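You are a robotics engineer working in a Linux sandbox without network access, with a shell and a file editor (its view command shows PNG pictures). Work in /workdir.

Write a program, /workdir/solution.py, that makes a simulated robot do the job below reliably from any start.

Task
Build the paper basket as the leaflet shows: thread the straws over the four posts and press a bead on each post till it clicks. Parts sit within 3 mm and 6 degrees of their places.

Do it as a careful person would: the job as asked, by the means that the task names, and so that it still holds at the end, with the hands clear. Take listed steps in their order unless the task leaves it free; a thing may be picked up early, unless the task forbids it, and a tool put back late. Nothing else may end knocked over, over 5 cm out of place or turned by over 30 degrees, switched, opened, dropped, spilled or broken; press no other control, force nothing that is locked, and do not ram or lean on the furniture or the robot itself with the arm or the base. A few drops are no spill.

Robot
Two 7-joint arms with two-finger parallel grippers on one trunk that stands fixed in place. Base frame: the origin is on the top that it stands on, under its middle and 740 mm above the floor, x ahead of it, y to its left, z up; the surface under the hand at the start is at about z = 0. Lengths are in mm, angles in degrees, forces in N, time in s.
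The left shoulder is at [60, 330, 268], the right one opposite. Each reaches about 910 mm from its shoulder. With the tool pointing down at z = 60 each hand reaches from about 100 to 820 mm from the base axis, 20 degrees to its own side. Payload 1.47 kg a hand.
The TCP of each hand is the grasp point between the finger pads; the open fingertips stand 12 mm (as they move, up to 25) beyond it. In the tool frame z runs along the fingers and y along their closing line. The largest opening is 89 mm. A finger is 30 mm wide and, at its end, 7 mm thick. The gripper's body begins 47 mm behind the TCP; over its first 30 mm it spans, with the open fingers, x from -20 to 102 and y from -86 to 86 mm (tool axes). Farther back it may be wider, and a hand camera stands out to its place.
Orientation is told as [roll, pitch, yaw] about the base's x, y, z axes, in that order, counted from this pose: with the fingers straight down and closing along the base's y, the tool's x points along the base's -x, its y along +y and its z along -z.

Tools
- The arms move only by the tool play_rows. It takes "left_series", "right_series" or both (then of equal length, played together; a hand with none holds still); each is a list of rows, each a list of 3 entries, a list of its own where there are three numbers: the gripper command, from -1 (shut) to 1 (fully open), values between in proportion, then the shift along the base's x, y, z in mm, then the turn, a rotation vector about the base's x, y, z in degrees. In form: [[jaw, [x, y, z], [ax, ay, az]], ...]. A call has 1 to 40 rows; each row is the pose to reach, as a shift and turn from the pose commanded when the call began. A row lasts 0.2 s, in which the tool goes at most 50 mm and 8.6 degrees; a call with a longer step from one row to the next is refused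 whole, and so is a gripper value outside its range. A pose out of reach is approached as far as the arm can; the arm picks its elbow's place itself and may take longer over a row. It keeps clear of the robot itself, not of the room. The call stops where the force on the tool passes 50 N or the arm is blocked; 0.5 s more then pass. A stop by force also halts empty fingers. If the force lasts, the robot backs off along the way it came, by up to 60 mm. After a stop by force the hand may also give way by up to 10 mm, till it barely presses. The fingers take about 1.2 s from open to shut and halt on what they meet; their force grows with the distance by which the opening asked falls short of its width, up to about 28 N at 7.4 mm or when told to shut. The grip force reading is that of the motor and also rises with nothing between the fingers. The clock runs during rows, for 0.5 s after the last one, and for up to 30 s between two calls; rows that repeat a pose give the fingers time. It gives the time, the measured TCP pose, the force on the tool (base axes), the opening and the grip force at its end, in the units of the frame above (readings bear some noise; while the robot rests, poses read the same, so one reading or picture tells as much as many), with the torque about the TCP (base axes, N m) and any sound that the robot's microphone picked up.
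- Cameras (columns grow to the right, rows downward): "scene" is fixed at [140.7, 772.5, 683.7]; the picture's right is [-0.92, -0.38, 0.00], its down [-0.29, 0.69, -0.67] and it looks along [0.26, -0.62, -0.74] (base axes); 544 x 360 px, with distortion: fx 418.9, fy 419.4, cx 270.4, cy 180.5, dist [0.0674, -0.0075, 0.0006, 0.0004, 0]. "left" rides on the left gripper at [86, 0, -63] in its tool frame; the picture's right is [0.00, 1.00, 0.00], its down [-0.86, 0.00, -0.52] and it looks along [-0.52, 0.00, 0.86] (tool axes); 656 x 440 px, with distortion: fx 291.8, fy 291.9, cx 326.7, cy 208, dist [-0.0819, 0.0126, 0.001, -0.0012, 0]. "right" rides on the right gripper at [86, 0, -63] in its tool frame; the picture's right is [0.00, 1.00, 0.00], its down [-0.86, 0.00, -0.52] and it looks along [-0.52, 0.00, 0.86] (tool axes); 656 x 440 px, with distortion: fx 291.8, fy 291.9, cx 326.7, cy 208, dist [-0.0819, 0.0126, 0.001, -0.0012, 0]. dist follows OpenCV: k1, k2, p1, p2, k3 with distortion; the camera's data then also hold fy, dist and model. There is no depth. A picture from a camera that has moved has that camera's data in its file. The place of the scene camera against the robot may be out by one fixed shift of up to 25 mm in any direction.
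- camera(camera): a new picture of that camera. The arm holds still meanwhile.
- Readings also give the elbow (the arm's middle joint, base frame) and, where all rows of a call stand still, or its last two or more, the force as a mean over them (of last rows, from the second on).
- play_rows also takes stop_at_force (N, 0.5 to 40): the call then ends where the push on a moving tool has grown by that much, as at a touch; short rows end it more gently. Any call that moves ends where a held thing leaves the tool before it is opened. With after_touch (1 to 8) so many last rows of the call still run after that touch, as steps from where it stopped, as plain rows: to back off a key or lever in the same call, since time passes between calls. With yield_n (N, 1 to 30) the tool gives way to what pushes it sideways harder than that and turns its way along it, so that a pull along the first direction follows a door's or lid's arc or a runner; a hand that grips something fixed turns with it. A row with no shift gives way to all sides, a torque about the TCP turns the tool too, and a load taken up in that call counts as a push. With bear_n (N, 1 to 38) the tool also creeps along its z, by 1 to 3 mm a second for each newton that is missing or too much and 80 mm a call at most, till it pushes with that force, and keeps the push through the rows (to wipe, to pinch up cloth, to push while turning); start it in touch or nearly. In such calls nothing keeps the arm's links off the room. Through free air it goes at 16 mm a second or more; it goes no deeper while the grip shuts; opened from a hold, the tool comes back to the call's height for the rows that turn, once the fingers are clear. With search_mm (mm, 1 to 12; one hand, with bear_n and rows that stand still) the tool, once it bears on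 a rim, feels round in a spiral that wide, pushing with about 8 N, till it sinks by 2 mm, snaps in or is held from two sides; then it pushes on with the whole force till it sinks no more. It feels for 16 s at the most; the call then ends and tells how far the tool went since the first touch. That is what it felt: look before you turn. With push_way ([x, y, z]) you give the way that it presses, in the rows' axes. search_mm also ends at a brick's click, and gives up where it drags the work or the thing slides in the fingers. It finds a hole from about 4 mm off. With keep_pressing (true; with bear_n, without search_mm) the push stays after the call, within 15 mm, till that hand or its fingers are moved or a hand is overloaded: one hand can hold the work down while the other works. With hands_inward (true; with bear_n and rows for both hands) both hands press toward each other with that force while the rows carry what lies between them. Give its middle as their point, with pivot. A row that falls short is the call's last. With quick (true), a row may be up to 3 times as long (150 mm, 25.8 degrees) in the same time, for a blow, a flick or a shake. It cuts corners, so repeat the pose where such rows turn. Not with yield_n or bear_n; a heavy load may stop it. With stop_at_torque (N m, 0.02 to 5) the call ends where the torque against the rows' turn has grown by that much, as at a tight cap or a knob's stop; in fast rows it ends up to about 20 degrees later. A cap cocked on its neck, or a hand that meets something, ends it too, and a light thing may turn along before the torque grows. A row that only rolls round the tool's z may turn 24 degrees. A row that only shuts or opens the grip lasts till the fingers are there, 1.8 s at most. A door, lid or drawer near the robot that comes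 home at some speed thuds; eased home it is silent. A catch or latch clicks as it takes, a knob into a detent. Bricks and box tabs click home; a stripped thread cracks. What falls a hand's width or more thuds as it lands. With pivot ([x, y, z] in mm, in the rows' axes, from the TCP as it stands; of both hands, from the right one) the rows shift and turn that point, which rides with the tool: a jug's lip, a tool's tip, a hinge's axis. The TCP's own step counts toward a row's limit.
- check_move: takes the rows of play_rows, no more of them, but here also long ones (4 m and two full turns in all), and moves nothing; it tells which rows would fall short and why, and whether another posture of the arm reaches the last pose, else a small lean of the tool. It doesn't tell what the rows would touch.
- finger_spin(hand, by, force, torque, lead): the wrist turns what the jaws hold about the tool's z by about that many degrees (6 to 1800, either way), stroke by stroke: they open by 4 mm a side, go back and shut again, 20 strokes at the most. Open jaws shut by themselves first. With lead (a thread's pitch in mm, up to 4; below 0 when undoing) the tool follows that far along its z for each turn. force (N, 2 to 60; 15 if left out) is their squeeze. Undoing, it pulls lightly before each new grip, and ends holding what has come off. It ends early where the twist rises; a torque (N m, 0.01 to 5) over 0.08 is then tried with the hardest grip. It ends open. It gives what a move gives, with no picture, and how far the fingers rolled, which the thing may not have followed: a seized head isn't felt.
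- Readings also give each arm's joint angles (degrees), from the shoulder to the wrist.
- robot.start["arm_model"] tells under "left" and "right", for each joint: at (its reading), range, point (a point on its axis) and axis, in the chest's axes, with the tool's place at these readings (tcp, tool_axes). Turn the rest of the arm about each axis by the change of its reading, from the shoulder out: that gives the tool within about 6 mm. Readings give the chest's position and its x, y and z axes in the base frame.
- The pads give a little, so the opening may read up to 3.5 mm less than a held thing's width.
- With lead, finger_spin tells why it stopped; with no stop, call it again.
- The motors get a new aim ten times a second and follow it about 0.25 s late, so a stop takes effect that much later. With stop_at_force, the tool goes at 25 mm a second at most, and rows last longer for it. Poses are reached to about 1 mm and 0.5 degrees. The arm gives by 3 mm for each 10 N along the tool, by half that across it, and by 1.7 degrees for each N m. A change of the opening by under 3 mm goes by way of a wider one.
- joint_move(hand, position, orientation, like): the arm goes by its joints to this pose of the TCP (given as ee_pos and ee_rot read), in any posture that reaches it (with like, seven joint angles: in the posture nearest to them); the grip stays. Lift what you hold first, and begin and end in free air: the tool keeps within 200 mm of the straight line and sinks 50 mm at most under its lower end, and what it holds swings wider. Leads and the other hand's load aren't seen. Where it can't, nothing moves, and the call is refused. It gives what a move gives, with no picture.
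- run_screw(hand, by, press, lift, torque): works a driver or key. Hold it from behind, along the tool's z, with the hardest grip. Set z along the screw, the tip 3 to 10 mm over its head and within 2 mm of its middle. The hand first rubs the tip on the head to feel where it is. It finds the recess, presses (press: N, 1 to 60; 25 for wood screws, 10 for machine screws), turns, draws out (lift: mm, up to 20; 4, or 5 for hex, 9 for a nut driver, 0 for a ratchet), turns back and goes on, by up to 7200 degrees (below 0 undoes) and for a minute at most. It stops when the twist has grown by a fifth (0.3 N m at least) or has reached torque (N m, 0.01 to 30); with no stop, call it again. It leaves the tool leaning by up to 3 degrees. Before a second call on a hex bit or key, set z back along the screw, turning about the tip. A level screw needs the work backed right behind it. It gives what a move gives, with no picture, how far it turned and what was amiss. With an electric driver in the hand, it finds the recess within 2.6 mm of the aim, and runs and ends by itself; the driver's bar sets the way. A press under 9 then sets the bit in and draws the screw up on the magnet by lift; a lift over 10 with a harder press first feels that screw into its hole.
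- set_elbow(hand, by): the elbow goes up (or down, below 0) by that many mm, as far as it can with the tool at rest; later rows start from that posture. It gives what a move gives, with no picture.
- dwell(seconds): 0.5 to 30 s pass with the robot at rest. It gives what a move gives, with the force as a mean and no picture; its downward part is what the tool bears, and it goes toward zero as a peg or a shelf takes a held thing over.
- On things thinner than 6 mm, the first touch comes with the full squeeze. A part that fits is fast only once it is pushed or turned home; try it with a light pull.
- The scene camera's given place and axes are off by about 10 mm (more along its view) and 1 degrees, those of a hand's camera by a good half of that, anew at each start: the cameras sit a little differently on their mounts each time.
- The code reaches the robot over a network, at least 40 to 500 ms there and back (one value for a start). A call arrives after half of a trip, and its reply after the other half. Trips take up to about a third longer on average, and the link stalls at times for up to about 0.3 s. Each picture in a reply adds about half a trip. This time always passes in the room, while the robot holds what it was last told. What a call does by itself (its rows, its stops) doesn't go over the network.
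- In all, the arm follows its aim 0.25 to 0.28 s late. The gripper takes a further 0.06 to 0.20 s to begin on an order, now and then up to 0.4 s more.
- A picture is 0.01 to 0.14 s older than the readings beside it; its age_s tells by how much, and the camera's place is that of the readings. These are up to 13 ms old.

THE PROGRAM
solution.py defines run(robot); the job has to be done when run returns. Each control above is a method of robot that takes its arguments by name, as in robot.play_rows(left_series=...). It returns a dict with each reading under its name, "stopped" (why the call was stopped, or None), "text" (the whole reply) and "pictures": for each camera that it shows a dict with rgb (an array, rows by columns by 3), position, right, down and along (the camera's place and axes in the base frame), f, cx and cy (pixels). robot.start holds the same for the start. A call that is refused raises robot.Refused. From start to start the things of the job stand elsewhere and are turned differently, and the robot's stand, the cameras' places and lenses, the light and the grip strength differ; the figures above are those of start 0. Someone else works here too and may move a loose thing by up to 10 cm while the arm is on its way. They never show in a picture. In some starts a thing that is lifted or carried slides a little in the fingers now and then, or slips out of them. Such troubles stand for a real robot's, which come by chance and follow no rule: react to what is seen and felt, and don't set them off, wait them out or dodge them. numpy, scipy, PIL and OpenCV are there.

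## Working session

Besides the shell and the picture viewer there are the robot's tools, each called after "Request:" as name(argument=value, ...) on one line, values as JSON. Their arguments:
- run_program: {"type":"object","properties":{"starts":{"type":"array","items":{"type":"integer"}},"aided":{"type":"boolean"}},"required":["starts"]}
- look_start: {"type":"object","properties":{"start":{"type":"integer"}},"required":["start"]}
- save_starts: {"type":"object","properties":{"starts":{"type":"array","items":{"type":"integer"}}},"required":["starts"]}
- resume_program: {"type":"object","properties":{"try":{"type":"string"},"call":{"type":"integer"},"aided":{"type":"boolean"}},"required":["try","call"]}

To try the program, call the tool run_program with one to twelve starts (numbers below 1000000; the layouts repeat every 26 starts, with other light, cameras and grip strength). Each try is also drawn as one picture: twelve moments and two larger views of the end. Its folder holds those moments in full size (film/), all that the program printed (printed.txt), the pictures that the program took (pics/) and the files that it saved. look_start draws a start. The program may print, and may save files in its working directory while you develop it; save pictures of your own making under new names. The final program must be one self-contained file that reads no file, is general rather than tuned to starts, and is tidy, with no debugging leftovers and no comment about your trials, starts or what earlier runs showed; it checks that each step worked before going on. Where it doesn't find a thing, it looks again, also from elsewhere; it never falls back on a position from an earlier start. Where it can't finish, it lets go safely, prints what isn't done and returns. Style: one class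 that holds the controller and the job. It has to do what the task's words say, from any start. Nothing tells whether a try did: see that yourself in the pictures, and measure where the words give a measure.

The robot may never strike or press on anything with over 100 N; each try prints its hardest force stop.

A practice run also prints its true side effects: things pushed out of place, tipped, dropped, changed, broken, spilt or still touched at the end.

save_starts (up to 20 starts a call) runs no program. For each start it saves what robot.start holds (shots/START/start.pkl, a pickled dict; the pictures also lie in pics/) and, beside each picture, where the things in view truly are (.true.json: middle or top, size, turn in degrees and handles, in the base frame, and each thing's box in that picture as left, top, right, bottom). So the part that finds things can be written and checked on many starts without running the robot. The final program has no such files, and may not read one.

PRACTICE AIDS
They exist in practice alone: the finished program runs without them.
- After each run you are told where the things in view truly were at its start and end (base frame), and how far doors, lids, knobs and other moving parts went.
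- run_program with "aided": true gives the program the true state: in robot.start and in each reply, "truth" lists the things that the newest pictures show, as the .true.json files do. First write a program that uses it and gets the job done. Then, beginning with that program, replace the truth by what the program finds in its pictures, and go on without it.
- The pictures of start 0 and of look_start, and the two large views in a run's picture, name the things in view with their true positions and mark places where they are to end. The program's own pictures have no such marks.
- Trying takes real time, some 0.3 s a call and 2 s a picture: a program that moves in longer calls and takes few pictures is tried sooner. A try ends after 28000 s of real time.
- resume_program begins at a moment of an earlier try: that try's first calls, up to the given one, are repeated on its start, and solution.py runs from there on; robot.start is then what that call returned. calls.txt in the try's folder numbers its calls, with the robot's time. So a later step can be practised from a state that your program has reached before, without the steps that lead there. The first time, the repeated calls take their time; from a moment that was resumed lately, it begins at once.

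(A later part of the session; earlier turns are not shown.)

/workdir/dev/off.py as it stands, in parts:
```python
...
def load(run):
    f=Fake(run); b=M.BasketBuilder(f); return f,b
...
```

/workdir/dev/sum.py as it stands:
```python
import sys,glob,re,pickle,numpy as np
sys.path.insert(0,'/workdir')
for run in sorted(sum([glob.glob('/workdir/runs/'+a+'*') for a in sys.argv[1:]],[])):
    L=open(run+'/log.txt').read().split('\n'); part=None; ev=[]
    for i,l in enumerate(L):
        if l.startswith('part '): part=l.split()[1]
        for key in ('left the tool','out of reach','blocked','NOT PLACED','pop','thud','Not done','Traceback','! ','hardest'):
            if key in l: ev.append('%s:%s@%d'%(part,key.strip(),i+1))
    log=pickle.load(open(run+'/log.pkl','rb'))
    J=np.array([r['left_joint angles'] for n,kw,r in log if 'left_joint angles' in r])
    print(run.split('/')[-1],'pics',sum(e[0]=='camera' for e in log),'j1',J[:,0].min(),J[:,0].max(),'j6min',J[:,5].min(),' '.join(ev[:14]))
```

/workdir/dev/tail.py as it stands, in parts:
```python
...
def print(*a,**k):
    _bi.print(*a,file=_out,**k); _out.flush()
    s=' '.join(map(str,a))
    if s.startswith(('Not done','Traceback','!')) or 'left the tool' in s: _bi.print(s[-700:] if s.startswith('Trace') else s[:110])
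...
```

Request:
run_program(starts=[8,9,10,12,13,14,15,17,18,19,20,21], aided=true)

```text
start 8: the program ran to its end; ended at 327 s after 199 calls; force stops 0; side effects: none; picture: runs/014_start8/film.png
truly, at the start (base frame, mm): basket base middle [342.0, 235.0, 38.0], turned -97.0 degrees; blue straw middle [308.0, 68.0, 6.0], turned -85.0 degrees; blue straw middle [273.0, 399.0, 6.0], turned -84.0 degrees; black straw middle [370.0, 389.0, 6.0], turned -86.0 degrees; black straw middle [127.0, 182.0, 6.0], turned -113.0 degrees; purple straw middle [201.0, 454.0, 6.0], turned -74.0 degrees; purple straw middle [448.0, 151.0, 6.0], turned -98.0 degrees; black straw middle [242.0, 66.0, 6.0], turned -85.0 degrees; black straw middle [318.0, 432.0, 6.0], turned -90.0 degrees; teal straw middle [480.0, 427.0, 6.0], turned -82.0 degrees; teal straw middle [355.0, 54.0, 6.0], turned -100.0 degrees; wooden bead middle [222.0, 352.0, 8.0], turned 23.0 degrees; wooden bead middle [213.0, 283.0, 8.0], turned -7.0 degrees; wooden bead middle [185.0, 192.0, 8.0], turned -32.0 degrees; wooden bead middle [227.0, 238.0, 8.0], turned 11.0 degrees; bearing block middle [408.0, -90.0, 14.0], turned -96.0 degrees
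truly, at the end (base frame, mm): basket base middle [336.0, 239.0, 38.0], turned -97.0 degrees; blue straw middle [385.0, 232.0, 14.0], turned -97.0 degrees; blue straw middle [269.0, 426.0, 6.0], turned -97.0 degrees; black straw middle [370.0, 389.0, 6.0], turned -86.0 degrees; black straw middle [127.0, 182.0, 6.0], turned -113.0 degrees; purple straw middle [201.0, 454.0, 6.0], turned -74.0 degrees; purple straw middle [448.0, 151.0, 6.0], turned -98.0 degrees; black straw middle [242.0, 66.0, 6.0], turned -85.0 degrees; black straw middle [318.0, 432.0, 6.0], turned -90.0 degrees; teal straw middle [480.0, 427.0, 6.0], turned -82.0 degrees; teal straw middle [355.0, 54.0, 6.0], turned -100.0 degrees; wooden bead middle [222.0, 352.0, 8.0], turned 23.0 degrees; wooden bead middle [213.0, 283.0, 8.0], turned -7.0 degrees; wooden bead middle [185.0, 192.0, 8.0], turned -32.0 degrees; wooden bead middle [227.0, 238.0, 8.0], turned 11.0 degrees; leaflet middle [619.0, 333.0, 133.0], turned -93.0 degrees
      .25 t50 [391.5, 230.0, 45.0] [-0.1, 0.0, 83.0] Fz -0.1 op 0.2 force=5 ['stopped in row 13 (left hand): t
Not done: a blue part could not be put in its place

start 9: the program ran to its end; ended at 410 s after 281 calls; force stops 0; side effects: none; picture: runs/014_start9/film.png
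truly, at the start (base frame, mm): basket base middle [345.0, 242.0, 38.0], turned -100.0 degrees; blue straw middle [319.0, 68.0, 6.0], turned -98.0 degrees; blue straw middle [166.0, 337.0, 6.0], turned -112.0 degrees; black straw middle [362.0, 423.0, 6.0], turned -78.0 degrees; black straw middle [206.0, 34.0, 6.0], turned -77.0 degrees; purple straw middle [269.0, 463.0, 6.0], turned -104.0 degrees; purple straw middle [427.0, 27.0, 6.0], turned -87.0 degrees; black straw middle [269.0, 40.0, 6.0], turned -92.0 degrees; black straw middle [317.0, 411.0, 6.0], turned -89.0 degrees; teal straw middle [411.0, 455.0, 6.0], turned -96.0 degrees; teal straw middle [362.0, 73.0, 6.0], turned -88.0 degrees; wooden bead middle [280.0, 357.0, 8.0], turned -15.0 degrees; wooden bead middle [225.0, 252.0, 8.0], turned -13.0 degrees; wooden bead middle [181.0, 184.0, 8.0], turned 6.0 degrees; wooden bead middle [221.0, 145.0, 8.0], turned 0.0 degrees; leaflet middle [583.0, 175.0, 133.0], turned -81.0 degrees
truly, at the end (base frame, mm): basket base middle [349.0, 242.0, 38.0], turned -101.0 degrees; blue straw middle [398.0, 233.0, 14.0], turned -101.0 degrees; blue straw middle [300.0, 251.0, 14.0], turned -101.0 degrees; black straw middle [341.0, 193.0, 25.0], turned -11.0 degrees; black straw middle [340.0, 193.0, 47.0], turned -11.0 degrees; purple straw middle [300.0, 251.0, 36.0], turned -100.0 degrees; purple straw middle [399.0, 233.0, 36.0], turned -100.0 degrees; black straw middle [359.0, 291.0, 47.0], turned -11.0 degrees; black straw middle [358.0, 291.0, 25.0], turned -11.0 degrees; teal straw middle [300.0, 251.0, 58.0], turned -101.0 degrees; teal straw middle [398.0, 233.0, 58.0], turned -101.0 degrees; wooden bead middle [407.0, 282.0, 71.0], turned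 171.0 degrees; wooden bead middle [309.0, 300.0, 71.0], turned -10.0 degrees; wooden bead middle [291.0, 202.0, 71.0], turned -147.0 degrees; wooden bead middle [389.0, 184.0, 71.0], turned -9.0 degrees; leaflet middle [583.0, 175.0, 133.0], turned -81.0 degrees

start 10: the program ran to its end; ended at 506 s after 306 calls; force stops 0; side effects: none; picture: runs/014_start10/film.png
truly, at the start (base frame, mm): basket base middle [363.0, 254.0, 38.0], turned -93.0 degrees; blue straw middle [325.0, 100.0, 6.0], turned -95.0 degrees; blue straw middle [268.0, 420.0, 6.0], turned -80.0 degrees; black straw middle [364.0, 428.0, 6.0], turned -84.0 degrees; black straw middle [117.0, 112.0, 6.0], turned -59.0 degrees; purple straw middle [206.0, 459.0, 6.0], turned -105.0 degrees; purple straw middle [407.0, 77.0, 6.0], turned -90.0 degrees; black straw middle [267.0, 101.0, 6.0], turned -96.0 degrees; black straw middle [319.0, 406.0, 6.0], turned -96.0 degrees; teal straw middle [438.0, 456.0, 6.0], turned -98.0 degrees; teal straw middle [370.0, 52.0, 6.0], turned -93.0 degrees; wooden bead middle [181.0, 290.0, 8.0], turned 20.0 degrees; wooden bead middle [248.0, 322.0, 8.0], turned -15.0 degrees; wooden bead middle [197.0, 254.0, 8.0], turned -5.0 degrees; wooden bead middle [252.0, 268.0, 8.0], turned 13.0 degrees; bearing block middle [408.0, -90.0, 14.0], turned -96.0 degrees
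truly, at the end (base frame, mm): basket base middle [367.0, 255.0, 38.0], turned -93.0 degrees; blue straw middle [417.0, 252.0, 14.0], turned -93.0 degrees; blue straw middle [317.0, 258.0, 14.0], turned -93.0 degrees; black straw middle [371.0, 305.0, 25.0], turned 177.0 degrees; black straw middle [365.0, 205.0, 47.0], turned -3.0 degrees; purple straw middle [318.0, 257.0, 36.0], turned -93.0 degrees; purple straw middle [417.0, 252.0, 36.0], turned -93.0 degrees; black straw middle [365.0, 205.0, 25.0], turned -3.0 degrees; black straw middle [370.0, 304.0, 47.0], turned 177.0 degrees; teal straw middle [317.0, 258.0, 58.0], turned -93.0 degrees; teal straw middle [417.0, 253.0, 58.0], turned -93.0 degrees; wooden bead middle [315.0, 208.0, 71.0], turned -152.0 degrees; wooden bead middle [420.0, 302.0, 71.0], turned 177.0 degrees; wooden bead middle [320.0, 308.0, 71.0], turned 16.0 degrees; wooden bead middle [414.0, 202.0, 71.0], turned -155.0 degrees; drive roller middle [272.0, -120.0, 21.0], turned 180.0 degrees
      .51 t89 [321.4, 405.8, 120.2] [0.1, -0.1, -96.1] Fz 0.7 op 0.0 ['stopped in row 1 (left hand): the held

start 12: the program ran to its end; ended at 217 s after 117 calls; force stops 0; side effects: ba straw2a is still touched; picture: runs/014_start12/film.png
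truly, at the start (base frame, mm): basket base middle [315.0, 253.0, 38.0], turned -93.0 degrees; blue straw middle [324.0, 94.0, 6.0], turned -87.0 degrees; blue straw middle [183.0, 400.0, 6.0], turned -94.0 degrees; black straw middle [365.0, 430.0, 6.0], turned -99.0 degrees; black straw middle [145.0, 180.0, 6.0], turned -98.0 degrees; purple straw middle [254.0, 476.0, 6.0], turned -113.0 degrees; purple straw middle [429.0, 53.0, 6.0], turned -84.0 degrees; black straw middle [201.0, 60.0, 6.0], turned -95.0 degrees; black straw middle [322.0, 431.0, 6.0], turned -94.0 degrees; teal straw middle [435.0, 395.0, 6.0], turned -81.0 degrees; teal straw middle [384.0, 48.0, 6.0], turned -97.0 degrees; wooden bead middle [255.0, 389.0, 8.0], turned 8.0 degrees; wooden bead middle [185.0, 310.0, 8.0], turned 2.0 degrees; wooden bead middle [190.0, 205.0, 8.0], turned 24.0 degrees; wooden bead middle [275.0, 98.0, 8.0], turned 22.0 degrees; leaflet middle [574.0, 221.0, 133.0], turned -88.0 degrees
truly, at the end (base frame, mm): basket base middle [316.0, 252.0, 38.0], turned -93.0 degrees; blue straw middle [366.0, 249.0, 14.0], turned -93.0 degrees; blue straw middle [267.0, 255.0, 14.0], turned -93.0 degrees; black straw middle [314.0, 202.0, 25.0], turned 177.0 degrees; black straw middle [145.0, 180.0, 6.0], turned -98.0 degrees; purple straw middle [292.0, 328.0, 111.0], turned -100.0 degrees; purple straw middle [366.0, 249.0, 36.0], turned -93.0 degrees; black straw middle [201.0, 60.0, 6.0], turned -95.0 degrees; black straw middle [320.0, 301.0, 25.0], turned -3.0 degrees; teal straw middle [435.0, 395.0, 6.0], turned -81.0 degrees; teal straw middle [384.0, 48.0, 6.0], turned -97.0 degrees; wooden bead middle [255.0, 389.0, 8.0], turned 8.0 degrees; wooden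 bead middle [185.0, 310.0, 8.0], turned 2.0 degrees; wooden bead middle [190.0, 205.0, 8.0], turned 24.0 degrees; wooden bead middle [275.0, 98.0, 8.0], turned 22.0 degrees; leaflet middle [574.0, 221.0, 133.0], turned -88.0 degrees
avel
    self.reading = self.robot.joint_move(hand="left", position=list(HOME), orientation=[0, 0, 180], like=list(HOME_JOINTS))
                   ~~~~~~~~~~~~~~~~~~~~~^^^^^^^^^^^^^^^^^^^^^^^^^^^^^^^^^^^^^^^^^^^^^^^^^^^^^^^^^^^^^^^^^^^^^^^^^^^^^^^^^^^
  File "solution.py", line 1005, in f
    rep=(s.hook(n,kw) if s.hook else None) or getattr(s.r,n)(**kw); s.log.append((n,kw,s.strip(rep)));
                                              ~~~~~~~~~~~~~~^^^^^^
    return self._answer()
           ~~~~~~~~~~~~^^
Refused: it found no way there; nothing moved

start 13: the program ran to its end; ended at 410 s after 272 calls; force stops 0; side effects: none; picture: runs/014_start13/film.png
truly, at the start (base frame, mm): basket base middle [353.0, 243.0, 38.0], turned -84.0 degrees; blue straw middle [324.0, 75.0, 6.0], turned -90.0 degrees; blue straw middle [167.0, 385.0, 6.0], turned -87.0 degrees; black straw middle [456.0, 339.0, 6.0], turned -94.0 degrees; black straw middle [152.0, 117.0, 6.0], turned -72.0 degrees; purple straw middle [218.0, 414.0, 6.0], turned -77.0 degrees; purple straw middle [465.0, 119.0, 6.0], turned -91.0 degrees; black straw middle [249.0, 38.0, 6.0], turned -52.0 degrees; black straw middle [359.0, 431.0, 6.0], turned -98.0 degrees; teal straw middle [409.0, 430.0, 6.0], turned -90.0 degrees; teal straw middle [385.0, 46.0, 6.0], turned -60.0 degrees; wooden bead middle [278.0, 389.0, 8.0], turned 25.0 degrees; wooden bead middle [190.0, 259.0, 8.0], turned 12.0 degrees; wooden bead middle [235.0, 226.0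, 8.0], turned 29.0 degrees; wooden bead middle [253.0, 150.0, 8.0], turned 23.0 degrees; leaflet middle [587.0, 183.0, 133.0], turned -89.0 degrees
truly, at the end (base frame, mm): basket base middle [357.0, 244.0, 38.0], turned -84.0 degrees; blue straw middle [407.0, 248.0, 14.0], turned -84.0 degrees; blue straw middle [308.0, 239.0, 14.0], turned -84.0 degrees; black straw middle [353.0, 294.0, 25.0], turned -175.0 degrees; black straw middle [363.0, 194.0, 47.0], turned 5.0 degrees; purple straw middle [308.0, 238.0, 36.0], turned -84.0 degrees; purple straw middle [408.0, 248.0, 36.0], turned -84.0 degrees; black straw middle [353.0, 293.0, 47.0], turned 6.0 degrees; black straw middle [363.0, 194.0, 25.0], turned -175.0 degrees; teal straw middle [408.0, 248.0, 58.0], turned -84.0 degrees; teal straw middle [308.0, 239.0, 58.0], turned -84.0 degrees; wooden bead middle [402.0, 298.0, 71.0], turned -129.0 degrees; wooden bead middle [312.0, 189.0, 71.0], turned -112.0 degrees; wooden bead middle [303.0, 289.0, 71.0], turned 51.0 degrees; wooden bead middle [412.0, 199.0, 71.0], turned 42.0 degrees; leaflet middle [587.0, 183.0, 133.0], turned -89.0 degrees

start 14: the program ran to its end; ended at 398 s after 286 calls; force stops 0; side effects: none; picture: runs/014_start14/film.png
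truly, at the start (base frame, mm): basket base middle [361.0, 253.0, 38.0], turned -84.0 degrees; blue straw middle [315.0, 71.0, 6.0], turned -99.0 degrees; blue straw middle [270.0, 436.0, 6.0], turned -82.0 degrees; black straw middle [351.0, 437.0, 6.0], turned -87.0 degrees; black straw middle [130.0, 115.0, 6.0], turned -95.0 degrees; purple straw middle [180.0, 308.0, 6.0], turned -96.0 degrees; purple straw middle [408.0, 77.0, 6.0], turned -78.0 degrees; black straw middle [178.0, 95.0, 6.0], turned -86.0 degrees; black straw middle [317.0, 411.0, 6.0], turned -89.0 degrees; teal straw middle [419.0, 416.0, 6.0], turned -92.0 degrees; teal straw middle [364.0, 61.0, 6.0], turned -90.0 degrees; wooden bead middle [257.0, 312.0, 8.0], turned -4.0 degrees; wooden bead middle [246.0, 251.0, 8.0], turned -15.0 degrees; wooden bead middle [268.0, 151.0, 8.0], turned 3.0 degrees; wooden bead middle [228.0, 122.0, 8.0], turned -27.0 degrees; bearing block middle [408.0, -90.0, 14.0], turned -96.0 degrees
truly, at the end (base frame, mm): basket base middle [360.0, 250.0, 38.0], turned -84.0 degrees; blue straw middle [409.0, 255.0, 14.0], turned -84.0 degrees; blue straw middle [310.0, 244.0, 14.0], turned -84.0 degrees; black straw middle [366.0, 200.0, 25.0], turned -174.0 degrees; black straw middle [365.0, 200.0, 47.0], turned 6.0 degrees; purple straw middle [311.0, 244.0, 36.0], turned -84.0 degrees; purple straw middle [409.0, 255.0, 36.0], turned -84.0 degrees; black straw middle [354.0, 299.0, 47.0], turned 6.0 degrees; black straw middle [354.0, 299.0, 25.0], turned -174.0 degrees; teal straw middle [409.0, 255.0, 58.0], turned -84.0 degrees; teal straw middle [310.0, 244.0, 58.0], turned -84.0 degrees; wooden bead middle [278.0, 411.0, 8.0], turned -5.0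 degrees; wooden bead middle [305.0, 294.0, 71.0], turned 6.0 degrees; wooden bead middle [415.0, 205.0, 71.0], turned 34.0 degrees; wooden bead middle [404.0, 305.0, 71.0], turned 148.0 degrees; leaflet middle [629.0, 299.0, 133.0], turned -97.0 degrees
Not done: a bead part lies out of reach

start 15: the program ran to its end; ended at 508 s after 290 calls; force stops 0; side effects: none; picture: runs/014_start15/film.png
truly, at the start (base frame, mm): basket base middle [351.0, 233.0, 38.0], turned -95.0 degrees; blue straw middle [305.0, 51.0, 6.0], turned -86.0 degrees; blue straw middle [261.0, 411.0, 6.0], turned -84.0 degrees; black straw middle [349.0, 417.0, 6.0], turned -91.0 degrees; black straw middle [210.0, 61.0, 6.0], turned -110.0 degrees; purple straw middle [189.0, 418.0, 6.0], turned -69.0 degrees; purple straw middle [413.0, 70.0, 6.0], turned -81.0 degrees; black straw middle [270.0, 71.0, 6.0], turned -88.0 degrees; black straw middle [300.0, 413.0, 6.0], turned -91.0 degrees; teal straw middle [389.0, 385.0, 6.0], turned -87.0 degrees; teal straw middle [364.0, 58.0, 6.0], turned -88.0 degrees; wooden bead middle [171.0, 201.0, 8.0], turned -21.0 degrees; wooden bead middle [242.0, 296.0, 8.0], turned -3.0 degrees; wooden bead middle [209.0, 255.0, 8.0], turned -6.0 degrees; wooden bead middle [229.0, 203.0, 8.0], turned -12.0 degrees; bearing block middle [473.0, -85.0, 14.0], turned -83.0 degrees
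truly, at the end (base frame, mm): basket base middle [408.0, 228.0, 38.0], turned -95.0 degrees; blue straw middle [458.0, 224.0, 14.0], turned -95.0 degrees; blue straw middle [358.0, 232.0, 14.0], turned -95.0 degrees; black straw middle [413.0, 278.0, 25.0], turned -4.0 degrees; black straw middle [412.0, 278.0, 47.0], turned 175.0 degrees; purple straw middle [359.0, 233.0, 36.0], turned -95.0 degrees; purple straw middle [459.0, 224.0, 36.0], turned -95.0 degrees; black straw middle [405.0, 179.0, 25.0], turned -5.0 degrees; black straw middle [405.0, 179.0, 47.0], turned -5.0 degrees; teal straw middle [459.0, 224.0, 58.0], turned -95.0 degrees; teal straw middle [358.0, 233.0, 58.0], turned -95.0 degrees; wooden bead middle [363.0, 283.0, 71.0], turned -3.0 degrees; wooden bead middle [462.0, 274.0, 71.0], turned -163.0 degrees; wooden bead middle [354.0, 183.0, 71.0], turned -173.0 degrees; wooden bead middle [454.0, 174.0, 71.0], turned -108.0 degrees; leaflet middle [654.0, 416.0, 133.0], turned -90.0 degrees

start 17: the program ran to its end; ended at 732 s after 394 calls; force stops 0; side effects: none; picture: runs/014_start17/film.png
truly, at the start (base frame, mm): basket base middle [318.0, 242.0, 38.0], turned -96.0 degrees; blue straw middle [318.0, 42.0, 6.0], turned -96.0 degrees; blue straw middle [276.0, 449.0, 6.0], turned -99.0 degrees; black straw middle [372.0, 430.0, 6.0], turned -97.0 degrees; black straw middle [126.0, 108.0, 6.0], turned -61.0 degrees; purple straw middle [174.0, 407.0, 6.0], turned -71.0 degrees; purple straw middle [411.0, 56.0, 6.0], turned -94.0 degrees; black straw middle [245.0, 32.0, 6.0], turned -52.0 degrees; black straw middle [330.0, 440.0, 6.0], turned -89.0 degrees; teal straw middle [414.0, 463.0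, 6.0], turned -90.0 degrees; teal straw middle [370.0, 68.0, 6.0], turned -86.0 degrees; wooden bead middle [283.0, 353.0, 8.0], turned -13.0 degrees; wooden bead middle [173.0, 216.0, 8.0], turned -29.0 degrees; wooden bead middle [214.0, 274.0, 8.0], turned 28.0 degrees; wooden bead middle [194.0, 150.0, 8.0], turned 33.0 degrees; leaflet middle [585.0, 254.0, 133.0], turned -98.0 degrees
truly, at the end (base frame, mm): basket base middle [321.0, 241.0, 38.0], turned -97.0 degrees; blue straw middle [371.0, 234.0, 14.0], turned -97.0 degrees; blue straw middle [272.0, 247.0, 14.0], turned -97.0 degrees; black straw middle [328.0, 291.0, 25.0], turned -7.0 degrees; black straw middle [327.0, 291.0, 47.0], turned -7.0 degrees; purple straw middle [272.0, 247.0, 36.0], turned -97.0 degrees; purple straw middle [371.0, 234.0, 36.0], turned -97.0 degrees; black straw middle [315.0, 191.0, 25.0], turned -7.0 degrees; black straw middle [315.0, 192.0, 47.0], turned 173.0 degrees; teal straw middle [272.0, 247.0, 58.0], turned -97.0 degrees; teal straw middle [370.0, 234.0, 58.0], turned -97.0 degrees; wooden bead middle [364.0, 185.0, 71.0], turned -50.0 degrees; wooden bead middle [293.0, 132.0, 8.0], turned 173.0 degrees; wooden bead middle [377.0, 284.0, 71.0], turned 52.0 degrees; wooden bead middle [278.0, 297.0, 71.0], turned 39.0 degrees; drive roller middle [272.0, -120.0, 21.0], turned 180.0 degrees
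      .154 t301 [362.0, 392.0, 121.0] [0.0, -0.3, -87.8] Fz -0.1 op 0.0 ['heard: thud', 'stopped in row 1 (lef
      .289 t552 [132.3, 107.2, 48.2] [0.1, 50.0, -120.3] Fz -0.2 op 0.0 force=3 ['stopped in row 1 (left hand)
Not done: a bead part could not be put in its place

start 18: the program ran to its end; ended at 501 s after 299 calls; force stops 0; side effects: none; picture: runs/014_start18/film.png
truly, at the start (base frame, mm): basket base middle [331.0, 242.0, 38.0], turned -105.0 degrees; blue straw middle [308.0, 62.0, 6.0], turned -93.0 degrees; blue straw middle [155.0, 389.0, 6.0], turned -111.0 degrees; black straw middle [281.0, 416.0, 6.0], turned -91.0 degrees; black straw middle [154.0, 176.0, 6.0], turned -64.0 degrees; purple straw middle [237.0, 414.0, 6.0], turned -102.0 degrees; purple straw middle [461.0, 73.0, 6.0], turned -78.0 degrees; black straw middle [257.0, 37.0, 6.0], turned -75.0 degrees; black straw middle [361.0, 403.0, 6.0], turned -108.0 degrees; teal straw middle [467.0, 371.0, 6.0], turned -67.0 degrees; teal straw middle [381.0, 65.0, 6.0], turned -98.0 degrees; wooden bead middle [177.0, 299.0, 8.0], turned -3.0 degrees; wooden bead middle [218.0, 316.0, 8.0], turned -7.0 degrees; wooden bead middle [185.0, 263.0, 8.0], turned -16.0 degrees; wooden bead middle [216.0, 130.0, 8.0], turned -14.0 degrees; bearing block middle [408.0, -90.0, 14.0], turned -96.0 degrees
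truly, at the end (base frame, mm): basket base middle [336.0, 239.0, 38.0], turned -105.0 degrees; blue straw middle [384.0, 225.0, 14.0], turned -105.0 degrees; blue straw middle [288.0, 251.0, 14.0], turned -105.0 degrees; black straw middle [350.0, 286.0, 47.0], turned 165.0 degrees; black straw middle [323.0, 191.0, 47.0], turned -16.0 degrees; purple straw middle [288.0, 251.0, 36.0], turned -105.0 degrees; purple straw middle [385.0, 225.0, 36.0], turned -105.0 degrees; black straw middle [324.0, 190.0, 25.0], turned -16.0 degrees; black straw middle [349.0, 286.0, 25.0], turned 165.0 degrees; teal straw middle [289.0, 252.0, 58.0], turned -105.0 degrees; teal straw middle [385.0, 225.0, 58.0], turned -105.0 degrees; wooden bead middle [275.0, 203.0, 71.0], turned 176.0 degrees; wooden bead middle [398.0, 274.0, 71.0], turned 164.0 degrees; wooden bead middle [301.0, 300.0, 71.0], turned -15.0 degrees; wooden bead middle [371.0, 177.0, 71.0], turned -59.0 degrees; drive roller middle [272.0, -120.0, 21.0], turned 180.0 degrees

start 19: the program ran to its end; ended at 504 s after 296 calls; force stops 0; side effects: none; picture: runs/014_start19/film.png
truly, at the start (base frame, mm): basket base middle [358.0, 243.0, 38.0], turned -92.0 degrees; blue straw middle [316.0, 82.0, 6.0], turned -89.0 degrees; blue straw middle [273.0, 453.0, 6.0], turned -92.0 degrees; black straw middle [371.0, 449.0, 6.0], turned -91.0 degrees; black straw middle [138.0, 146.0, 6.0], turned -82.0 degrees; purple straw middle [164.0, 364.0, 6.0], turned -72.0 degrees; purple straw middle [421.0, 82.0, 6.0], turned -96.0 degrees; black straw middle [225.0, 77.0, 6.0], turned -81.0 degrees; black straw middle [337.0, 454.0, 6.0], turned -94.0 degrees; teal straw middle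 [417.0, 399.0, 6.0], turned -96.0 degrees; teal straw middle [365.0, 87.0, 6.0], turned -105.0 degrees; wooden bead middle [342.0, 351.0, 8.0], turned 27.0 degrees; wooden bead middle [242.0, 323.0, 8.0], turned -17.0 degrees; wooden bead middle [200.0, 226.0, 8.0], turned -6.0 degrees; wooden bead middle [164.0, 237.0, 8.0], turned 10.0 degrees; bearing block middle [408.0, -90.0, 14.0], turned -96.0 degrees
truly, at the end (base frame, mm): basket base middle [358.0, 240.0, 38.0], turned -91.0 degrees; blue straw middle [408.0, 238.0, 14.0], turned -91.0 degrees; blue straw middle [308.0, 240.0, 14.0], turned -91.0 degrees; black straw middle [359.0, 289.0, 25.0], turned -1.0 degrees; black straw middle [357.0, 190.0, 47.0], turned -1.0 degrees; purple straw middle [308.0, 241.0, 36.0], turned -91.0 degrees; purple straw middle [408.0, 239.0, 36.0], turned -91.0 degrees; black straw middle [357.0, 190.0, 25.0], turned -1.0 degrees; black straw middle [358.0, 290.0, 47.0], turned -1.0 degrees; teal straw middle [307.0, 241.0, 58.0], turned -91.0 degrees; teal straw middle [408.0, 238.0, 58.0], turned -91.0 degrees; wooden bead middle [407.0, 189.0, 71.0], turned -158.0 degrees; wooden bead middle [409.0, 289.0, 71.0], turned 178.0 degrees; wooden bead middle [309.0, 291.0, 71.0], turned 12.0 degrees; wooden bead middle [307.0, 191.0, 71.0], turned -137.0 degrees; leaflet middle [589.0, 248.0, 133.0], turned -101.0 degrees

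start 20: the program ran to its end; ended at 399 s after 262 calls; force stops 0; side effects: none; picture: runs/014_start20/film.png
truly, at the start (base frame, mm): basket base middle [339.0, 229.0, 38.0], turned -79.0 degrees; blue straw middle [311.0, 72.0, 6.0], turned -86.0 degrees; blue straw middle [178.0, 292.0, 6.0], turned -80.0 degrees; black straw middle [364.0, 422.0, 6.0], turned -87.0 degrees; black straw middle [178.0, 36.0, 6.0], turned -69.0 degrees; purple straw middle [258.0, 394.0, 6.0], turned -89.0 degrees; purple straw middle [402.0, 46.0, 6.0], turned -95.0 degrees; black straw middle [251.0, 65.0, 6.0], turned -100.0 degrees; black straw middle [295.0, 424.0, 6.0], turned -83.0 degrees; teal straw middle [405.0, 411.0, 6.0], turned -88.0 degrees; teal straw middle [354.0, 69.0, 6.0], turned -83.0 degrees; wooden bead middle [224.0, 340.0, 8.0], turned 13.0 degrees; wooden bead middle [229.0, 267.0, 8.0], turned -6.0 degrees; wooden bead middle [232.0, 205.0, 8.0], turned 1.0 degrees; wooden bead middle [206.0, 153.0, 8.0], turned 2.0 degrees; leaflet middle [560.0, 194.0, 133.0], turned -93.0 degrees
truly, at the end (base frame, mm): basket base middle [341.0, 227.0, 38.0], turned -79.0 degrees; blue straw middle [391.0, 236.0, 14.0], turned -79.0 degrees; blue straw middle [293.0, 218.0, 14.0], turned -79.0 degrees; black straw middle [351.0, 178.0, 25.0], turned -169.0 degrees; black straw middle [332.0, 276.0, 47.0], turned 11.0 degrees; purple straw middle [293.0, 218.0, 36.0], turned 101.0 degrees; purple straw middle [391.0, 236.0, 36.0], turned -79.0 degrees; black straw middle [333.0, 276.0, 25.0], turned 11.0 degrees; black straw middle [351.0, 179.0, 47.0], turned -169.0 degrees; teal straw middle [292.0, 218.0, 58.0], turned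 -80.0 degrees; teal straw middle [391.0, 236.0, 58.0], turned -79.0 degrees; wooden bead middle [302.0, 169.0, 71.0], turned 54.0 degrees; wooden bead middle [283.0, 267.0, 71.0], turned 10.0 degrees; wooden bead middle [381.0, 286.0, 71.0], turned -126.0 degrees; wooden bead middle [400.0, 188.0, 71.0], turned -12.0 degrees; drive roller middle [272.0, -120.0, 21.0], turned 180.0 degrees

start 21: the program ran to its end; ended at 417 s after 287 calls; force stops 0; side effects: none; picture: runs/014_start21/film.png
truly, at the start (base frame, mm): basket base middle [351.0, 246.0, 38.0], turned -83.0 degrees; blue straw middle [313.0, 85.0, 6.0], turned -94.0 degrees; blue straw middle [265.0, 418.0, 6.0], turned -87.0 degrees; black straw middle [359.0, 404.0, 6.0], turned -87.0 degrees; black straw middle [160.0, 54.0, 6.0], turned -127.0 degrees; purple straw middle [161.0, 295.0, 6.0], turned -72.0 degrees; purple straw middle [407.0, 84.0, 6.0], turned -86.0 degrees; black straw middle [245.0, 32.0, 6.0], turned -78.0 degrees; black straw middle [324.0, 456.0, 6.0], turned -88.0 degrees; teal straw middle [409.0, 414.0, 6.0], turned -106.0 degrees; teal straw middle [359.0, 74.0, 6.0], turned -100.0 degrees; wooden bead middle [221.0, 309.0, 8.0], turned -15.0 degrees; wooden bead middle [307.0, 352.0, 8.0], turned -29.0 degrees; wooden bead middle [243.0, 240.0, 8.0], turned 26.0 degrees; wooden bead middle [250.0, 157.0, 8.0], turned 9.0 degrees; bearing block middle [473.0, -85.0, 14.0], turned -83.0 degrees
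truly, at the end (base frame, mm): basket base middle [356.0, 245.0, 38.0], turned -82.0 degrees; blue straw middle [405.0, 252.0, 14.0], turned -82.0 degrees; blue straw middle [307.0, 239.0, 14.0], turned -83.0 degrees; black straw middle [349.0, 294.0, 25.0], turned 8.0 degrees; black straw middle [363.0, 196.0, 47.0], turned -173.0 degrees; purple straw middle [307.0, 239.0, 36.0], turned -82.0 degrees; purple straw middle [405.0, 252.0, 36.0], turned -82.0 degrees; black straw middle [350.0, 295.0, 47.0], turned 7.0 degrees; black straw middle [363.0, 196.0, 25.0], turned -173.0 degrees; teal straw middle [306.0, 239.0, 58.0], turned -82.0 degrees; teal straw middle [405.0, 253.0, 58.0], turned -82.0 degrees; wooden bead middle [221.0, 309.0, 8.0], turned -15.0 degrees; wooden bead middle [348.0, 358.0, 8.0], turned 8.0 degrees; wooden bead middle [243.0, 240.0, 8.0], turned 26.0 degrees; wooden bead middle [412.0, 202.0, 71.0], turned -151.0 degrees; leaflet middle [595.0, 242.0, 133.0], turned -101.0 degrees
Not done: a bead part could not be put in its place
```

```bash
cd /workdir; python3 dev/sum.py 014; sed -n 19,100p runs/014_start8/log.txt | cut -c1-190
```

```text
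014_start10 pics 65 j1 -50.8 94.7 j6min 21.4 2:left the tool@69 2:NOT PLACED@71
014_start12 pics 24 j1 -150.7 126.3 j6min -95.3 5:out of reach@148 5:out of reach@149 5:Traceback@150
014_start13 pics 56 j1 -61.6 41.4 j6min 21.2 
014_start14 pics 55 j1 -170.6 17.2 j6min 22.0 2:blocked@76 13:out of reach@347 13:out of reach@355 13:out of reach@378 13:Not done@378
014_start15 pics 64 j1 -58.2 40.4 j6min 21.3 
014_start17 pics 85 j1 -54.3 126.6 j6min 20.5 7:left the tool@198 7:thud@198 7:NOT PLACED@200 12:NOT PLACED@340 13:left the tool@379 13:NOT PLACED@394 13:NOT PLACED@412 13:blocked@434 13:NOT PLACED@439 13:NOT PLACED@457 13:blocked@479 13:blocked@488 13:NOT PLACED@493 13:NOT PLACED@511
014_start18 pics 60 j1 -82.5 41.8 j6min 21.6 
014_start19 pics 60 j1 -44.4 66.0 j6min 20.6 
014_start20 pics 55 j1 -61.7 78.9 j6min 21.8 
014_start21 pics 60 j1 -131.9 33.3 j6min 21.7 11:blocked@279 11:NOT PLACED@284 11:NOT PLACED@302 11:NOT PLACED@320 11:NOT PLACED@338 11:NOT PLACED@356 11:NOT PLACED@374 11:Not done@381
014_start8 pics 42 j1 -52.6 50.7 j6min 21.2 0:left the tool@34 0:blocked@35 0:NOT PLACED@36 0:blocked@62 0:blocked@71 0:blocked@80 0:blocked@89 0:NOT PLACED@90 0:blocked@113 0:blocked@121 0:blocked@129 0:blocked@137 0:NOT PLACED@138 0:blocked@159
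014_start9 pics 56 j1 -74.0 51.5 j6min 20.8 
part 0
      .15 t35 [307.8, 66.7, 119.3] [0.0, 0.0, 95.0] Fz 0.6 op 25.5 
      .16 pic 7 
  base [342.42 234.84 -96.98] 254 277
  seen blue [307.8  69. ] 95.2 grip [ 307.8   66.8   27.  -264.8    0.     0. ] 0 26.0 15.1 0
      .17 t37 [307.6, 67.9, 46.3] [0.1, -0.1, 95.1] Fz 0.5 op 25.5 
      .18 t39 [306.8, 68.3, 27.0] [0.0, -0.1, 95.1] Fz 0.9 op 25.5 force=4 
      .19 t40 [306.8, 68.3, 26.8] [0.0, 0.0, 95.1] Fz 0.1 op 13.2 
      .20 t42 [308.0, 69.2, 120.9] [0.0, 0.0, 95.1] Fz -0.6 op 13.2 
      .21 t43 [380.0, 231.7, 119.0] [-0.2, 0.0, 83.1] Fz -0.2 op 13.2 
      .22 pic 8 ['HELD [ 1.7 -0.1 21. ] tilt 0']
  in hand [-0.59 -0.   21.3   0.    0.  ] [ 1.24 -0.06 21.3   0.07 -0.03] 63 63
  base [342.3  235.01 -96.88] 265 280
      .23 t45 [392.1, 231.0, 107.6] [-0.1, 0.0, 83.1] Fz -0.8 op 12.8 
      .24 t47 [391.9, 230.2, 90.2] [-0.1, 0.0, 83.0] Fz -0.2 op 12.8 force=3 
      .25 t50 [391.5, 230.0, 45.0] [-0.1, 0.0, 83.0] Fz -0.1 op 0.2 force=5 ['stopped in row 13 (left hand): the held thing left the tool']
  blocked [-0.5 -0.2 10.2 -0.1  0.1 -0.1] -58.8
  NOT PLACED
      .26 pic 9 ['HELD [ 0.9 -0.6 31. ] tilt 0']
      .27 t52 [391.6, 230.2, 45.1] [-0.1, 0.0, 83.1] Fz 0.2 op 25.7 
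      .28 t54 [391.3, 230.2, 119.8] [-0.2, 0.0, 83.0] Fz -0.6 op 25.7 
      .29 t59 [342.5, 234.5, 190.8] [0.3, 15.2, -108.4] Fz 0.6 op 25.7 
      .30 pic 10 ['blue straw [392. 229.  14.] y-97.0 t0']
  base [342.43 234.89 -96.86] 302 310
      .31 t63 [290.0, 433.5, 219.1] [0.1, 0.1, -90.0] Fz -0.2 op 25.7 
      .32 pic 11 
      .33 t66 [291.1, 88.0, 220.6] [0.1, 0.1, -90.0] Fz -0.4 op 25.7 
      .34 pic 12 
      .36 t70 [271.3, 396.4, 121.6] [-0.1, 0.0, -83.5] Fz -0.1 op 25.7 
      .37 pic 13 
  base [341.96 234.43 -97.03] 243 250
  seen blue [273.  397.2] 96.4 grip [273.2 398.1  27.  -83.6   0.    0. ] 0 26.0 15.2 0
      .38 t72 [272.4, 396.4, 46.3] [-0.3, 0.0, -83.5] Fz -1.0 op 25.7 
      .39 t73 [273.6, 397.0, 26.7] [-0.2, 0.0, -83.5] Fz -0.9 op 25.7 force=4 
      .40 t75 [273.7, 396.9, 26.7] [-0.2, 0.1, -83.5] Fz 0.4 op 12.4 
      .41 t76 [272.6, 397.0, 119.9] [0.1, -0.1, -83.5] Fz -0.1 op 12.4 
      .42 t78 [378.0, 231.3, 120.6] [0.0, 0.2, -96.8] Fz 0.6 op 12.4 
      .43 pic 14 ['HELD [ 2.6 -0.3 22.6] tilt 0']
  in hand [ 0.36 -0.   21.2   0.    0.  ] [ 3.8  -0.1  21.21  0.79 -0.04] 45 63
  base [342.06 234.91 -96.9 ] 238 250
      .44 t80 [391.0, 225.3, 107.1] [0.2, -0.5, -96.8] Fz -0.2 op 12.4 
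      .45 t82 [391.4, 225.4, 90.2] [0.0, -0.9, -96.8] Fz -0.7 op 12.4 force=3 
      .46 t85 [391.9, 225.5, 46.9] [0.0, -0.5, -96.7] Fz 0.2 op 12.4 force=5 ['stopped in row 13 (left hand): touch']
  blocked [ 0.5  0.1 12.1  0.2  0.3  0. ] -56.9
      .47 t87 [379.2, 230.8, 120.7] [0.1, -0.1, -97.2] Fz 0.0 op 12.4 
      .48 pic 15 ['HELD [ 2.3  0.5 22.7] tilt 1']
  in hand [ 0.36 -0.   21.2   0.    0.  ] [ 3.68  0.02 21.2   1.39 -0.05] 55 63
  in hand [ 0.36 -0.   21.2   0.    0.  ] [ 3.36  0.03 21.58  1.15 -0.04] 54 63
  base [342.31 235.   -97.08] 241 249
      .49 t88 [391.5, 225.4, 108.0] [0.0, -1.3, -97.2] Fz 0.5 op 12.4 
      .50 t90 [390.7, 226.2, 90.2] [0.0, -1.3, -97.2] Fz -0.4 op 12.4 force=3 
      .51 t94 [390.6, 225.5, 46.9] [0.1, -1.2, -97.2] Fz 1.9 op 12.4 force=5 ['stopped in row 13 (left hand): touch']
  blocked [-0.9 -0.4 11.8 -0.1 -0.   0.1] -57.2
      .52 t95 [379.8, 230.8, 120.0] [-0.1, -0.3, -97.2] Fz 0.2 op 12.4 
      .53 pic 16 ['HELD [ 2.3 -0.  22. ] tilt 1']
  in hand [ 0.36 -0.   21.2   0.    0.  ] [ 3.59 -0.03 21.2   1.8  -0.05] 53 63
  in hand [ 0.36 -0.   21.2   0.    0.  ] [ 2.92 -0.   21.99  1.31 -0.03] 55 63
  base [342.57 233.77 -96.91] 233 247
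      .54 t97 [392.2, 223.9, 107.3] [-0.2, -1.4, -97.2] Fz 0.2 op 12.4 
      .55 t99 [391.6, 224.8, 91.9] [-0.1, -1.4, -97.2] Fz 0.0 op 12.4 force=3 
      .56 t102 [391.8, 224.7, 46.6] [-0.1, -1.4, -97.2] Fz 0.6 op 12.4 force=5 ['stopped in row 13 (left hand): touch']
  blocked [ 0.   0.6 11.  -0.3 -0.1 -0.1] -58.0
      .57 t104 [378.9, 229.6, 121.1] [-0.1, -0.4, -96.8] Fz -0.7 op 12.4 
      .58 pic 17 ['HELD [ 2.5 -0.1 22.1] tilt 1']
  in hand [ 0.36 -0.   21.2   0.    0.  ] [ 3.5  -0.01 21.2   1.93  0.01] 55 63
  in hand [ 0.36 -0.   21.2   0.    0.  ] [ 2.95 -0.   21.84  1.54  0.01] 54 63
  base [342.16 233.35 -97.43] 242 248
      .59 t105 [391.0, 226.1, 108.4] [0.1, -1.5, -97.3] Fz 0.4 op 12.4 
      .60 t108 [391.5, 225.6, 90.1] [0.1, -1.5, -97.3] Fz -0.8 op 12.4 force=3 
      .61 t111 [392.1, 226.0, 46.3] [0.2, -1.5, -97.3] Fz 0.2 op 12.4 force=5 ['stopped in row 13 (left hand): touch']
  blocked [ 0.5  0.2 10.9  0.1  0.   0.2] -58.1
  NOT PLACED
  lay down at [176.  81.  27. -97.   0.   0.]
      .63 t115 [175.6, 79.4, 45.5] [-0.1, -0.1, -97.2] Fz 0.4 op 12.4 
      .64 t117 [175.9, 79.9, 28.2] [-0.1, -0.1, -97.1] Fz -0.6 op 13.5 force=3 ['stopped in row 6 (left hand): touch']
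      .65 t118 [175.9, 80.0, 28.2] [-0.2, -0.1, -97.1] Fz -1.0 op 26.0 
      .66 t120 [176.8, 80.6, 120.4] [0.0, -0.3, -97.1] Fz -0.1 op 26.0 
      .67 pic 18 ['blue straw [176.  83.   6.] y-97.0 t0']
      .69 t126 [175.7, 81.5, 120.0] [-0.2, -0.1, 82.5] Fz -0.8 op 26.0 
      .70 pic 19 
  base [342.35 234.26 -97.34] 148 183
  base [342.35 234.26 -97.34] 148 183
```

```bash
cd /workdir && cat > dev/j.py <<'EOF'
import pickle,numpy as np,sys
np.set_printoptions(suppress=True,linewidth=200,precision=0)
log=pickle.load(open('/workdir/runs/%s/log.pkl'%sys.argv[1],'rb')); last=None
for i,(n,kw,r) in enumerate(log):
    if 'left_joint angles' in r and int(sys.argv[2])<=i<=int(sys.argv[3]):
        J=np.array(r['left_joint angles'])
        if last is None or np.abs(J-last).max()>12:
            print(i,np.array(r['left_ee_pos']),np.array(r['left_ee_rot'])[1:],J,np.array(r['left_elbow']), 'SHORT' if 'out of reach' in r.get('text','') else ''); last=J
EOF
python3 dev/j.py 014_start12 95 120; echo; python3 dev/j.py 014_start14 195 290; sed -n 262,303p runs/014_start21/log.txt | cut -c1-190
```

```text
96 [429.  56.  48.] [-0. 95.] [-102.  -64.  109.   98. -115.  -70.   85.] [164.  78. 380.] 
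100 [352. 250. 120.] [ 0. 87.] [ -93.  -38.   87.  134. -134.  -58.   52.] [124. 155. 502.] 
104 [366. 250.  58.] [-0. 87.] [-105.  -41.  101.  135. -125.  -51.   45.] [158. 151. 484.] 
109 [252. 475. 120.] [  -0. -113.] [-139.  -62.   71.  150. -120.  -74.  136.] [283. 206. 423.] 
111 [253. 476.  49.] [  -0. -113.] [-144.  -60.   85.  155. -108.  -65.  131.] [294. 224. 416.] 
114 [251. 474. 121.] [  -0. -113.] [-139.  -62.   70.  151. -120.  -75.  136.] [284. 203. 422.] 
115 [292. 325. 120.] [   0. -100.] [-108.  -85.   69.  155. -111.  -95.  175.] [198.  68. 312.] SHORT

196 [225. 120. 118.] [-0. 99.] [-96.  38. 145. 164. -27.  51.  -8.] [ 75. 476. 527.] 
198 [227. 122.  46.] [-0. 99.] [-93.  21. 137. 168. -28.  31. -10.] [ 93. 401. 556.] 
201 [228. 120. 122.] [-0. 99.] [-96.  38. 145. 164. -27.  52.  -9.] [ 71. 480. 524.] 
202 [359. 258. 120.] [ -0. -84.] [-138.   25.  150.  158.  -17.   46.  122.] [ 17. 402. 553.] 
205 [404. 304.  92.] [  0. -84.] [-135.   13.  138.  153.  -14.   38.  111.] [ 64. 376. 562.] 
210 [548. 369. 120.] [   0. -175.] [-138.  -17.  132.  121.   17.   48.  -12.] [175. 279. 538.] 
213 [210. 169. 120.] [  50. -112.] [-78.   6. 154. 149. -29.  82. 161.] [ 77. 307. 564.] 
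215 [242. 243.  50.] [  50. -112.] [-82.   1. 144. 161. -41.  64. 164.] [ 84. 289. 563.] 
218 [210. 166. 119.] [  50. -112.] [-71.   5. 147. 148. -29.  82. 161.] [ 80. 304. 564.] 
220 [217. 159.  51.] [  50. -112.] [-70. -11. 144. 148. -25.  67. 160.] [ 58. 229. 546.] 
223 [219. 158. 121.] [  50. -112.] [-64.   4. 139. 146. -30.  82. 160.] [ 83. 299. 564.] 
226 [222. 169. 118.] [   0. -105.] [-92.  58. 132. 169. -43.  66. 154.] [ 90. 563. 453.] 
228 [223. 168.  45.] [   0. -105.] [-111.   28.  147.  175.  -29.   32.  139.] [ 52. 434. 549.] 
231 [224. 166. 118.] [   0. -105.] [-111.   46.  153.  170.  -24.   55.  138.] [ 17. 508. 502.] 
232 [359. 260. 118.] [  0. -84.] [-122.   30.  133.  157.  -29.   49.  132.] [ 30. 450. 541.] 
234 [306. 291. 110.] [  0. -84.] [-134.   45.  138.  167.  -35.   55.  132.] [-38. 483. 506.] 
240 [265. 408. 120.] [50. 85.] [-142.   99.   92.  146.  -43.   97.  -84.] [-139.  543.  222.] 
242 [257. 321.  49.] [50. 85.] [-146.   95.   74.  160.  -57.   82.  -84.] [-151.  535.  227.] 
245 [262. 406. 121.] [50. 85.] [-143.   96.   92.  147.  -41.   95.  -86.] [-145.  545.  239.] 
248 [278. 419.  30.] [50. 85.] [-140.   97.   78.  142.  -54.   90.  -92.] [-129.  556.  220.] 
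250 [276. 417. 120.] [50. 85.] [-140.   95.   92.  144.  -41.   94.  -87.] [-127.  554.  243.] 
254 [275. 410. 119.] [-0. 96.] [-140.   80.  120.  166.  -59.   86.  -57.] [-130.  547.  346.] 
256 [276. 412.  57.] [ 0. 95.] [-171.   34.  139.  174.  -36.   39.  -81.] [-61. 384. 535.] SHORT
257 [277. 411. 120.] [-0. 95.] [-163.   53.  138.  169.  -37.   62.  -76.] [-133.  424.  474.] 
262 [279. 413. 120.] [  0. 126.] [-158.   57.  132.  168.  -43.   65.  -42.] [-136.  453.  460.] 
264 [277. 413.  70.] [  0. 126.] [-137.   89.  104.  168.  -76.   92.  -23.] [-118.  567.  286.] SHORT
265 [278. 414. 122.] [  0. 126.] [-134.   89.  117.  164.  -64.   96.  -22.] [-108.  574.  296.] 
      .195 t304 [306.7, 350.7, 27.6] [-0.2, 0.1, -114.9] Fz -0.5 op 30.0 force=4 
      .196 t306 [306.7, 350.7, 27.4] [-0.2, 0.1, -114.9] Fz -0.1 op 16.9 
      .197 t307 [306.9, 349.5, 119.7] [-0.1, 0.1, -114.9] Fz 0.3 op 16.9 
      .198 t309 [356.1, 253.2, 119.5] [-0.1, 0.1, -82.6] Fz -0.1 op 16.9 
      .199 pic 43 ['HELD [-0.2 -0.1 19.5] tilt 0']
  free [ 8.81  0.03 13.17  6.35 -0.  ] 33 60
  in hand [-0.29 -0.   19.9   0.    0.  ] [ 8.75  0.16 13.21  6.43 -0.  ] 31 60
  base [355.64 244.3  -82.67] 136 139
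      .200 t311 [398.5, 293.2, 103.8] [-0.1, -6.1, -82.6] Fz -0.3 op 16.9 
      .201 t314 [399.5, 293.1, 91.0] [-0.2, -6.1, -82.6] Fz 2.1 op 16.9 force=3 ['stopped in row 10 (left hand): touch']
  pressed 3 6.4
      .202 t315 [400.3, 293.1, 90.5] [-0.1, -6.1, -82.6] Fz 1.4 op 16.4 force=6 ['stopped in row 4 (left hand): touch']
  pressed 6 5.9
      .203 t317 [400.3, 292.5, 89.8] [-0.2, -6.1, -82.6] Fz 0.5 op 16.4 force=10 ['stopped in row 5 (left hand): touch']
  pressed 10 5.2
      .204 t319 [401.3, 292.5, 81.1] [0.0, -6.4, -82.7] Fz 10.7 op 16.4 force=14 
  pressed 14 -3.5
  blocked [ 1.7 -0.6 -3.5 -0.   0.   0. ] -17.5
      .205 t320 [353.2, 255.5, 117.0] [-0.1, -0.4, -82.6] Fz -0.6 op 16.4 
      .206 pic 44 ['purple straw [307. 239.  36.] y-82.0 t0', 'HELD [-0.4 -0.2 11. ] tilt 6']
  free [ 4.82 -0.82 18.17 16.9   0.  ] 7 58
  in hand [-0.29 -0.   19.9   0.    0.  ] [ 3.71 -1.11 19.9  39.71  0.  ] 8 60
  NOT PLACED
  lay down at [349. 355.  27. -83.   0.   0.]
      .208 t323 [347.1, 355.8, 44.4] [-0.1, -0.4, -82.6] Fz 0.1 op 16.4 
      .209 t325 [348.3, 356.4, 25.3] [0.0, -0.4, -82.5] Fz 0.6 op 16.4 force=3 ['stopped in row 6 (left hand): touch']
      .210 t327 [347.7, 356.3, 25.4] [0.0, -0.4, -82.5] Fz -0.6 op 29.5 
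      .211 t328 [347.2, 356.4, 120.4] [0.2, -0.4, -82.5] Fz 0.2 op 29.5 
      .212 pic 45 ['wooden bead [346. 370.   8.] y7.0 t90']
      .214 t330 [346.3, 367.9, 119.9] [-0.1, 0.1, -82.5] Fz 0.2 op 29.5 
      .215 pic 46 
  seen bead [346.1 368.4] 0.0 grip [345.9 368.1  27.  -82.4   0.    0. ] 0 30.0 38.5 0
      .216 t332 [345.5, 369.1, 46.3] [-0.3, 0.2, -82.6] Fz -0.2 op 29.5 
      .217 t334 [346.2, 367.1, 26.6] [-0.2, 0.1, -82.5] Fz 0.1 op 29.5 force=4 
      .218 t335 [346.2, 367.1, 26.7] [-0.1, 0.1, -82.5] Fz -0.5 op 16.3 
      .219 t337 [346.9, 368.3, 122.0] [-0.1, 0.1, -82.5] Fz 0.6 op 16.3 
      .220 t338 [354.6, 254.1, 119.5] [-0.1, 0.1, -83.0] Fz 0.2 op 16.3 
      .221 pic 47 ['HELD [ 2.9 -0.2 18.5] tilt 90']
  free [  7.43   0.15  14.37 -28.4   -0.  ] 24 56
  in hand [ 1.29  0.   19.2   0.    0.  ] [  7.47   0.16  14.34 -28.37  -0.  ] 25 56
  NOT PLACED
  lay down at [349. 355.  27. -83.   0.   0.]
```

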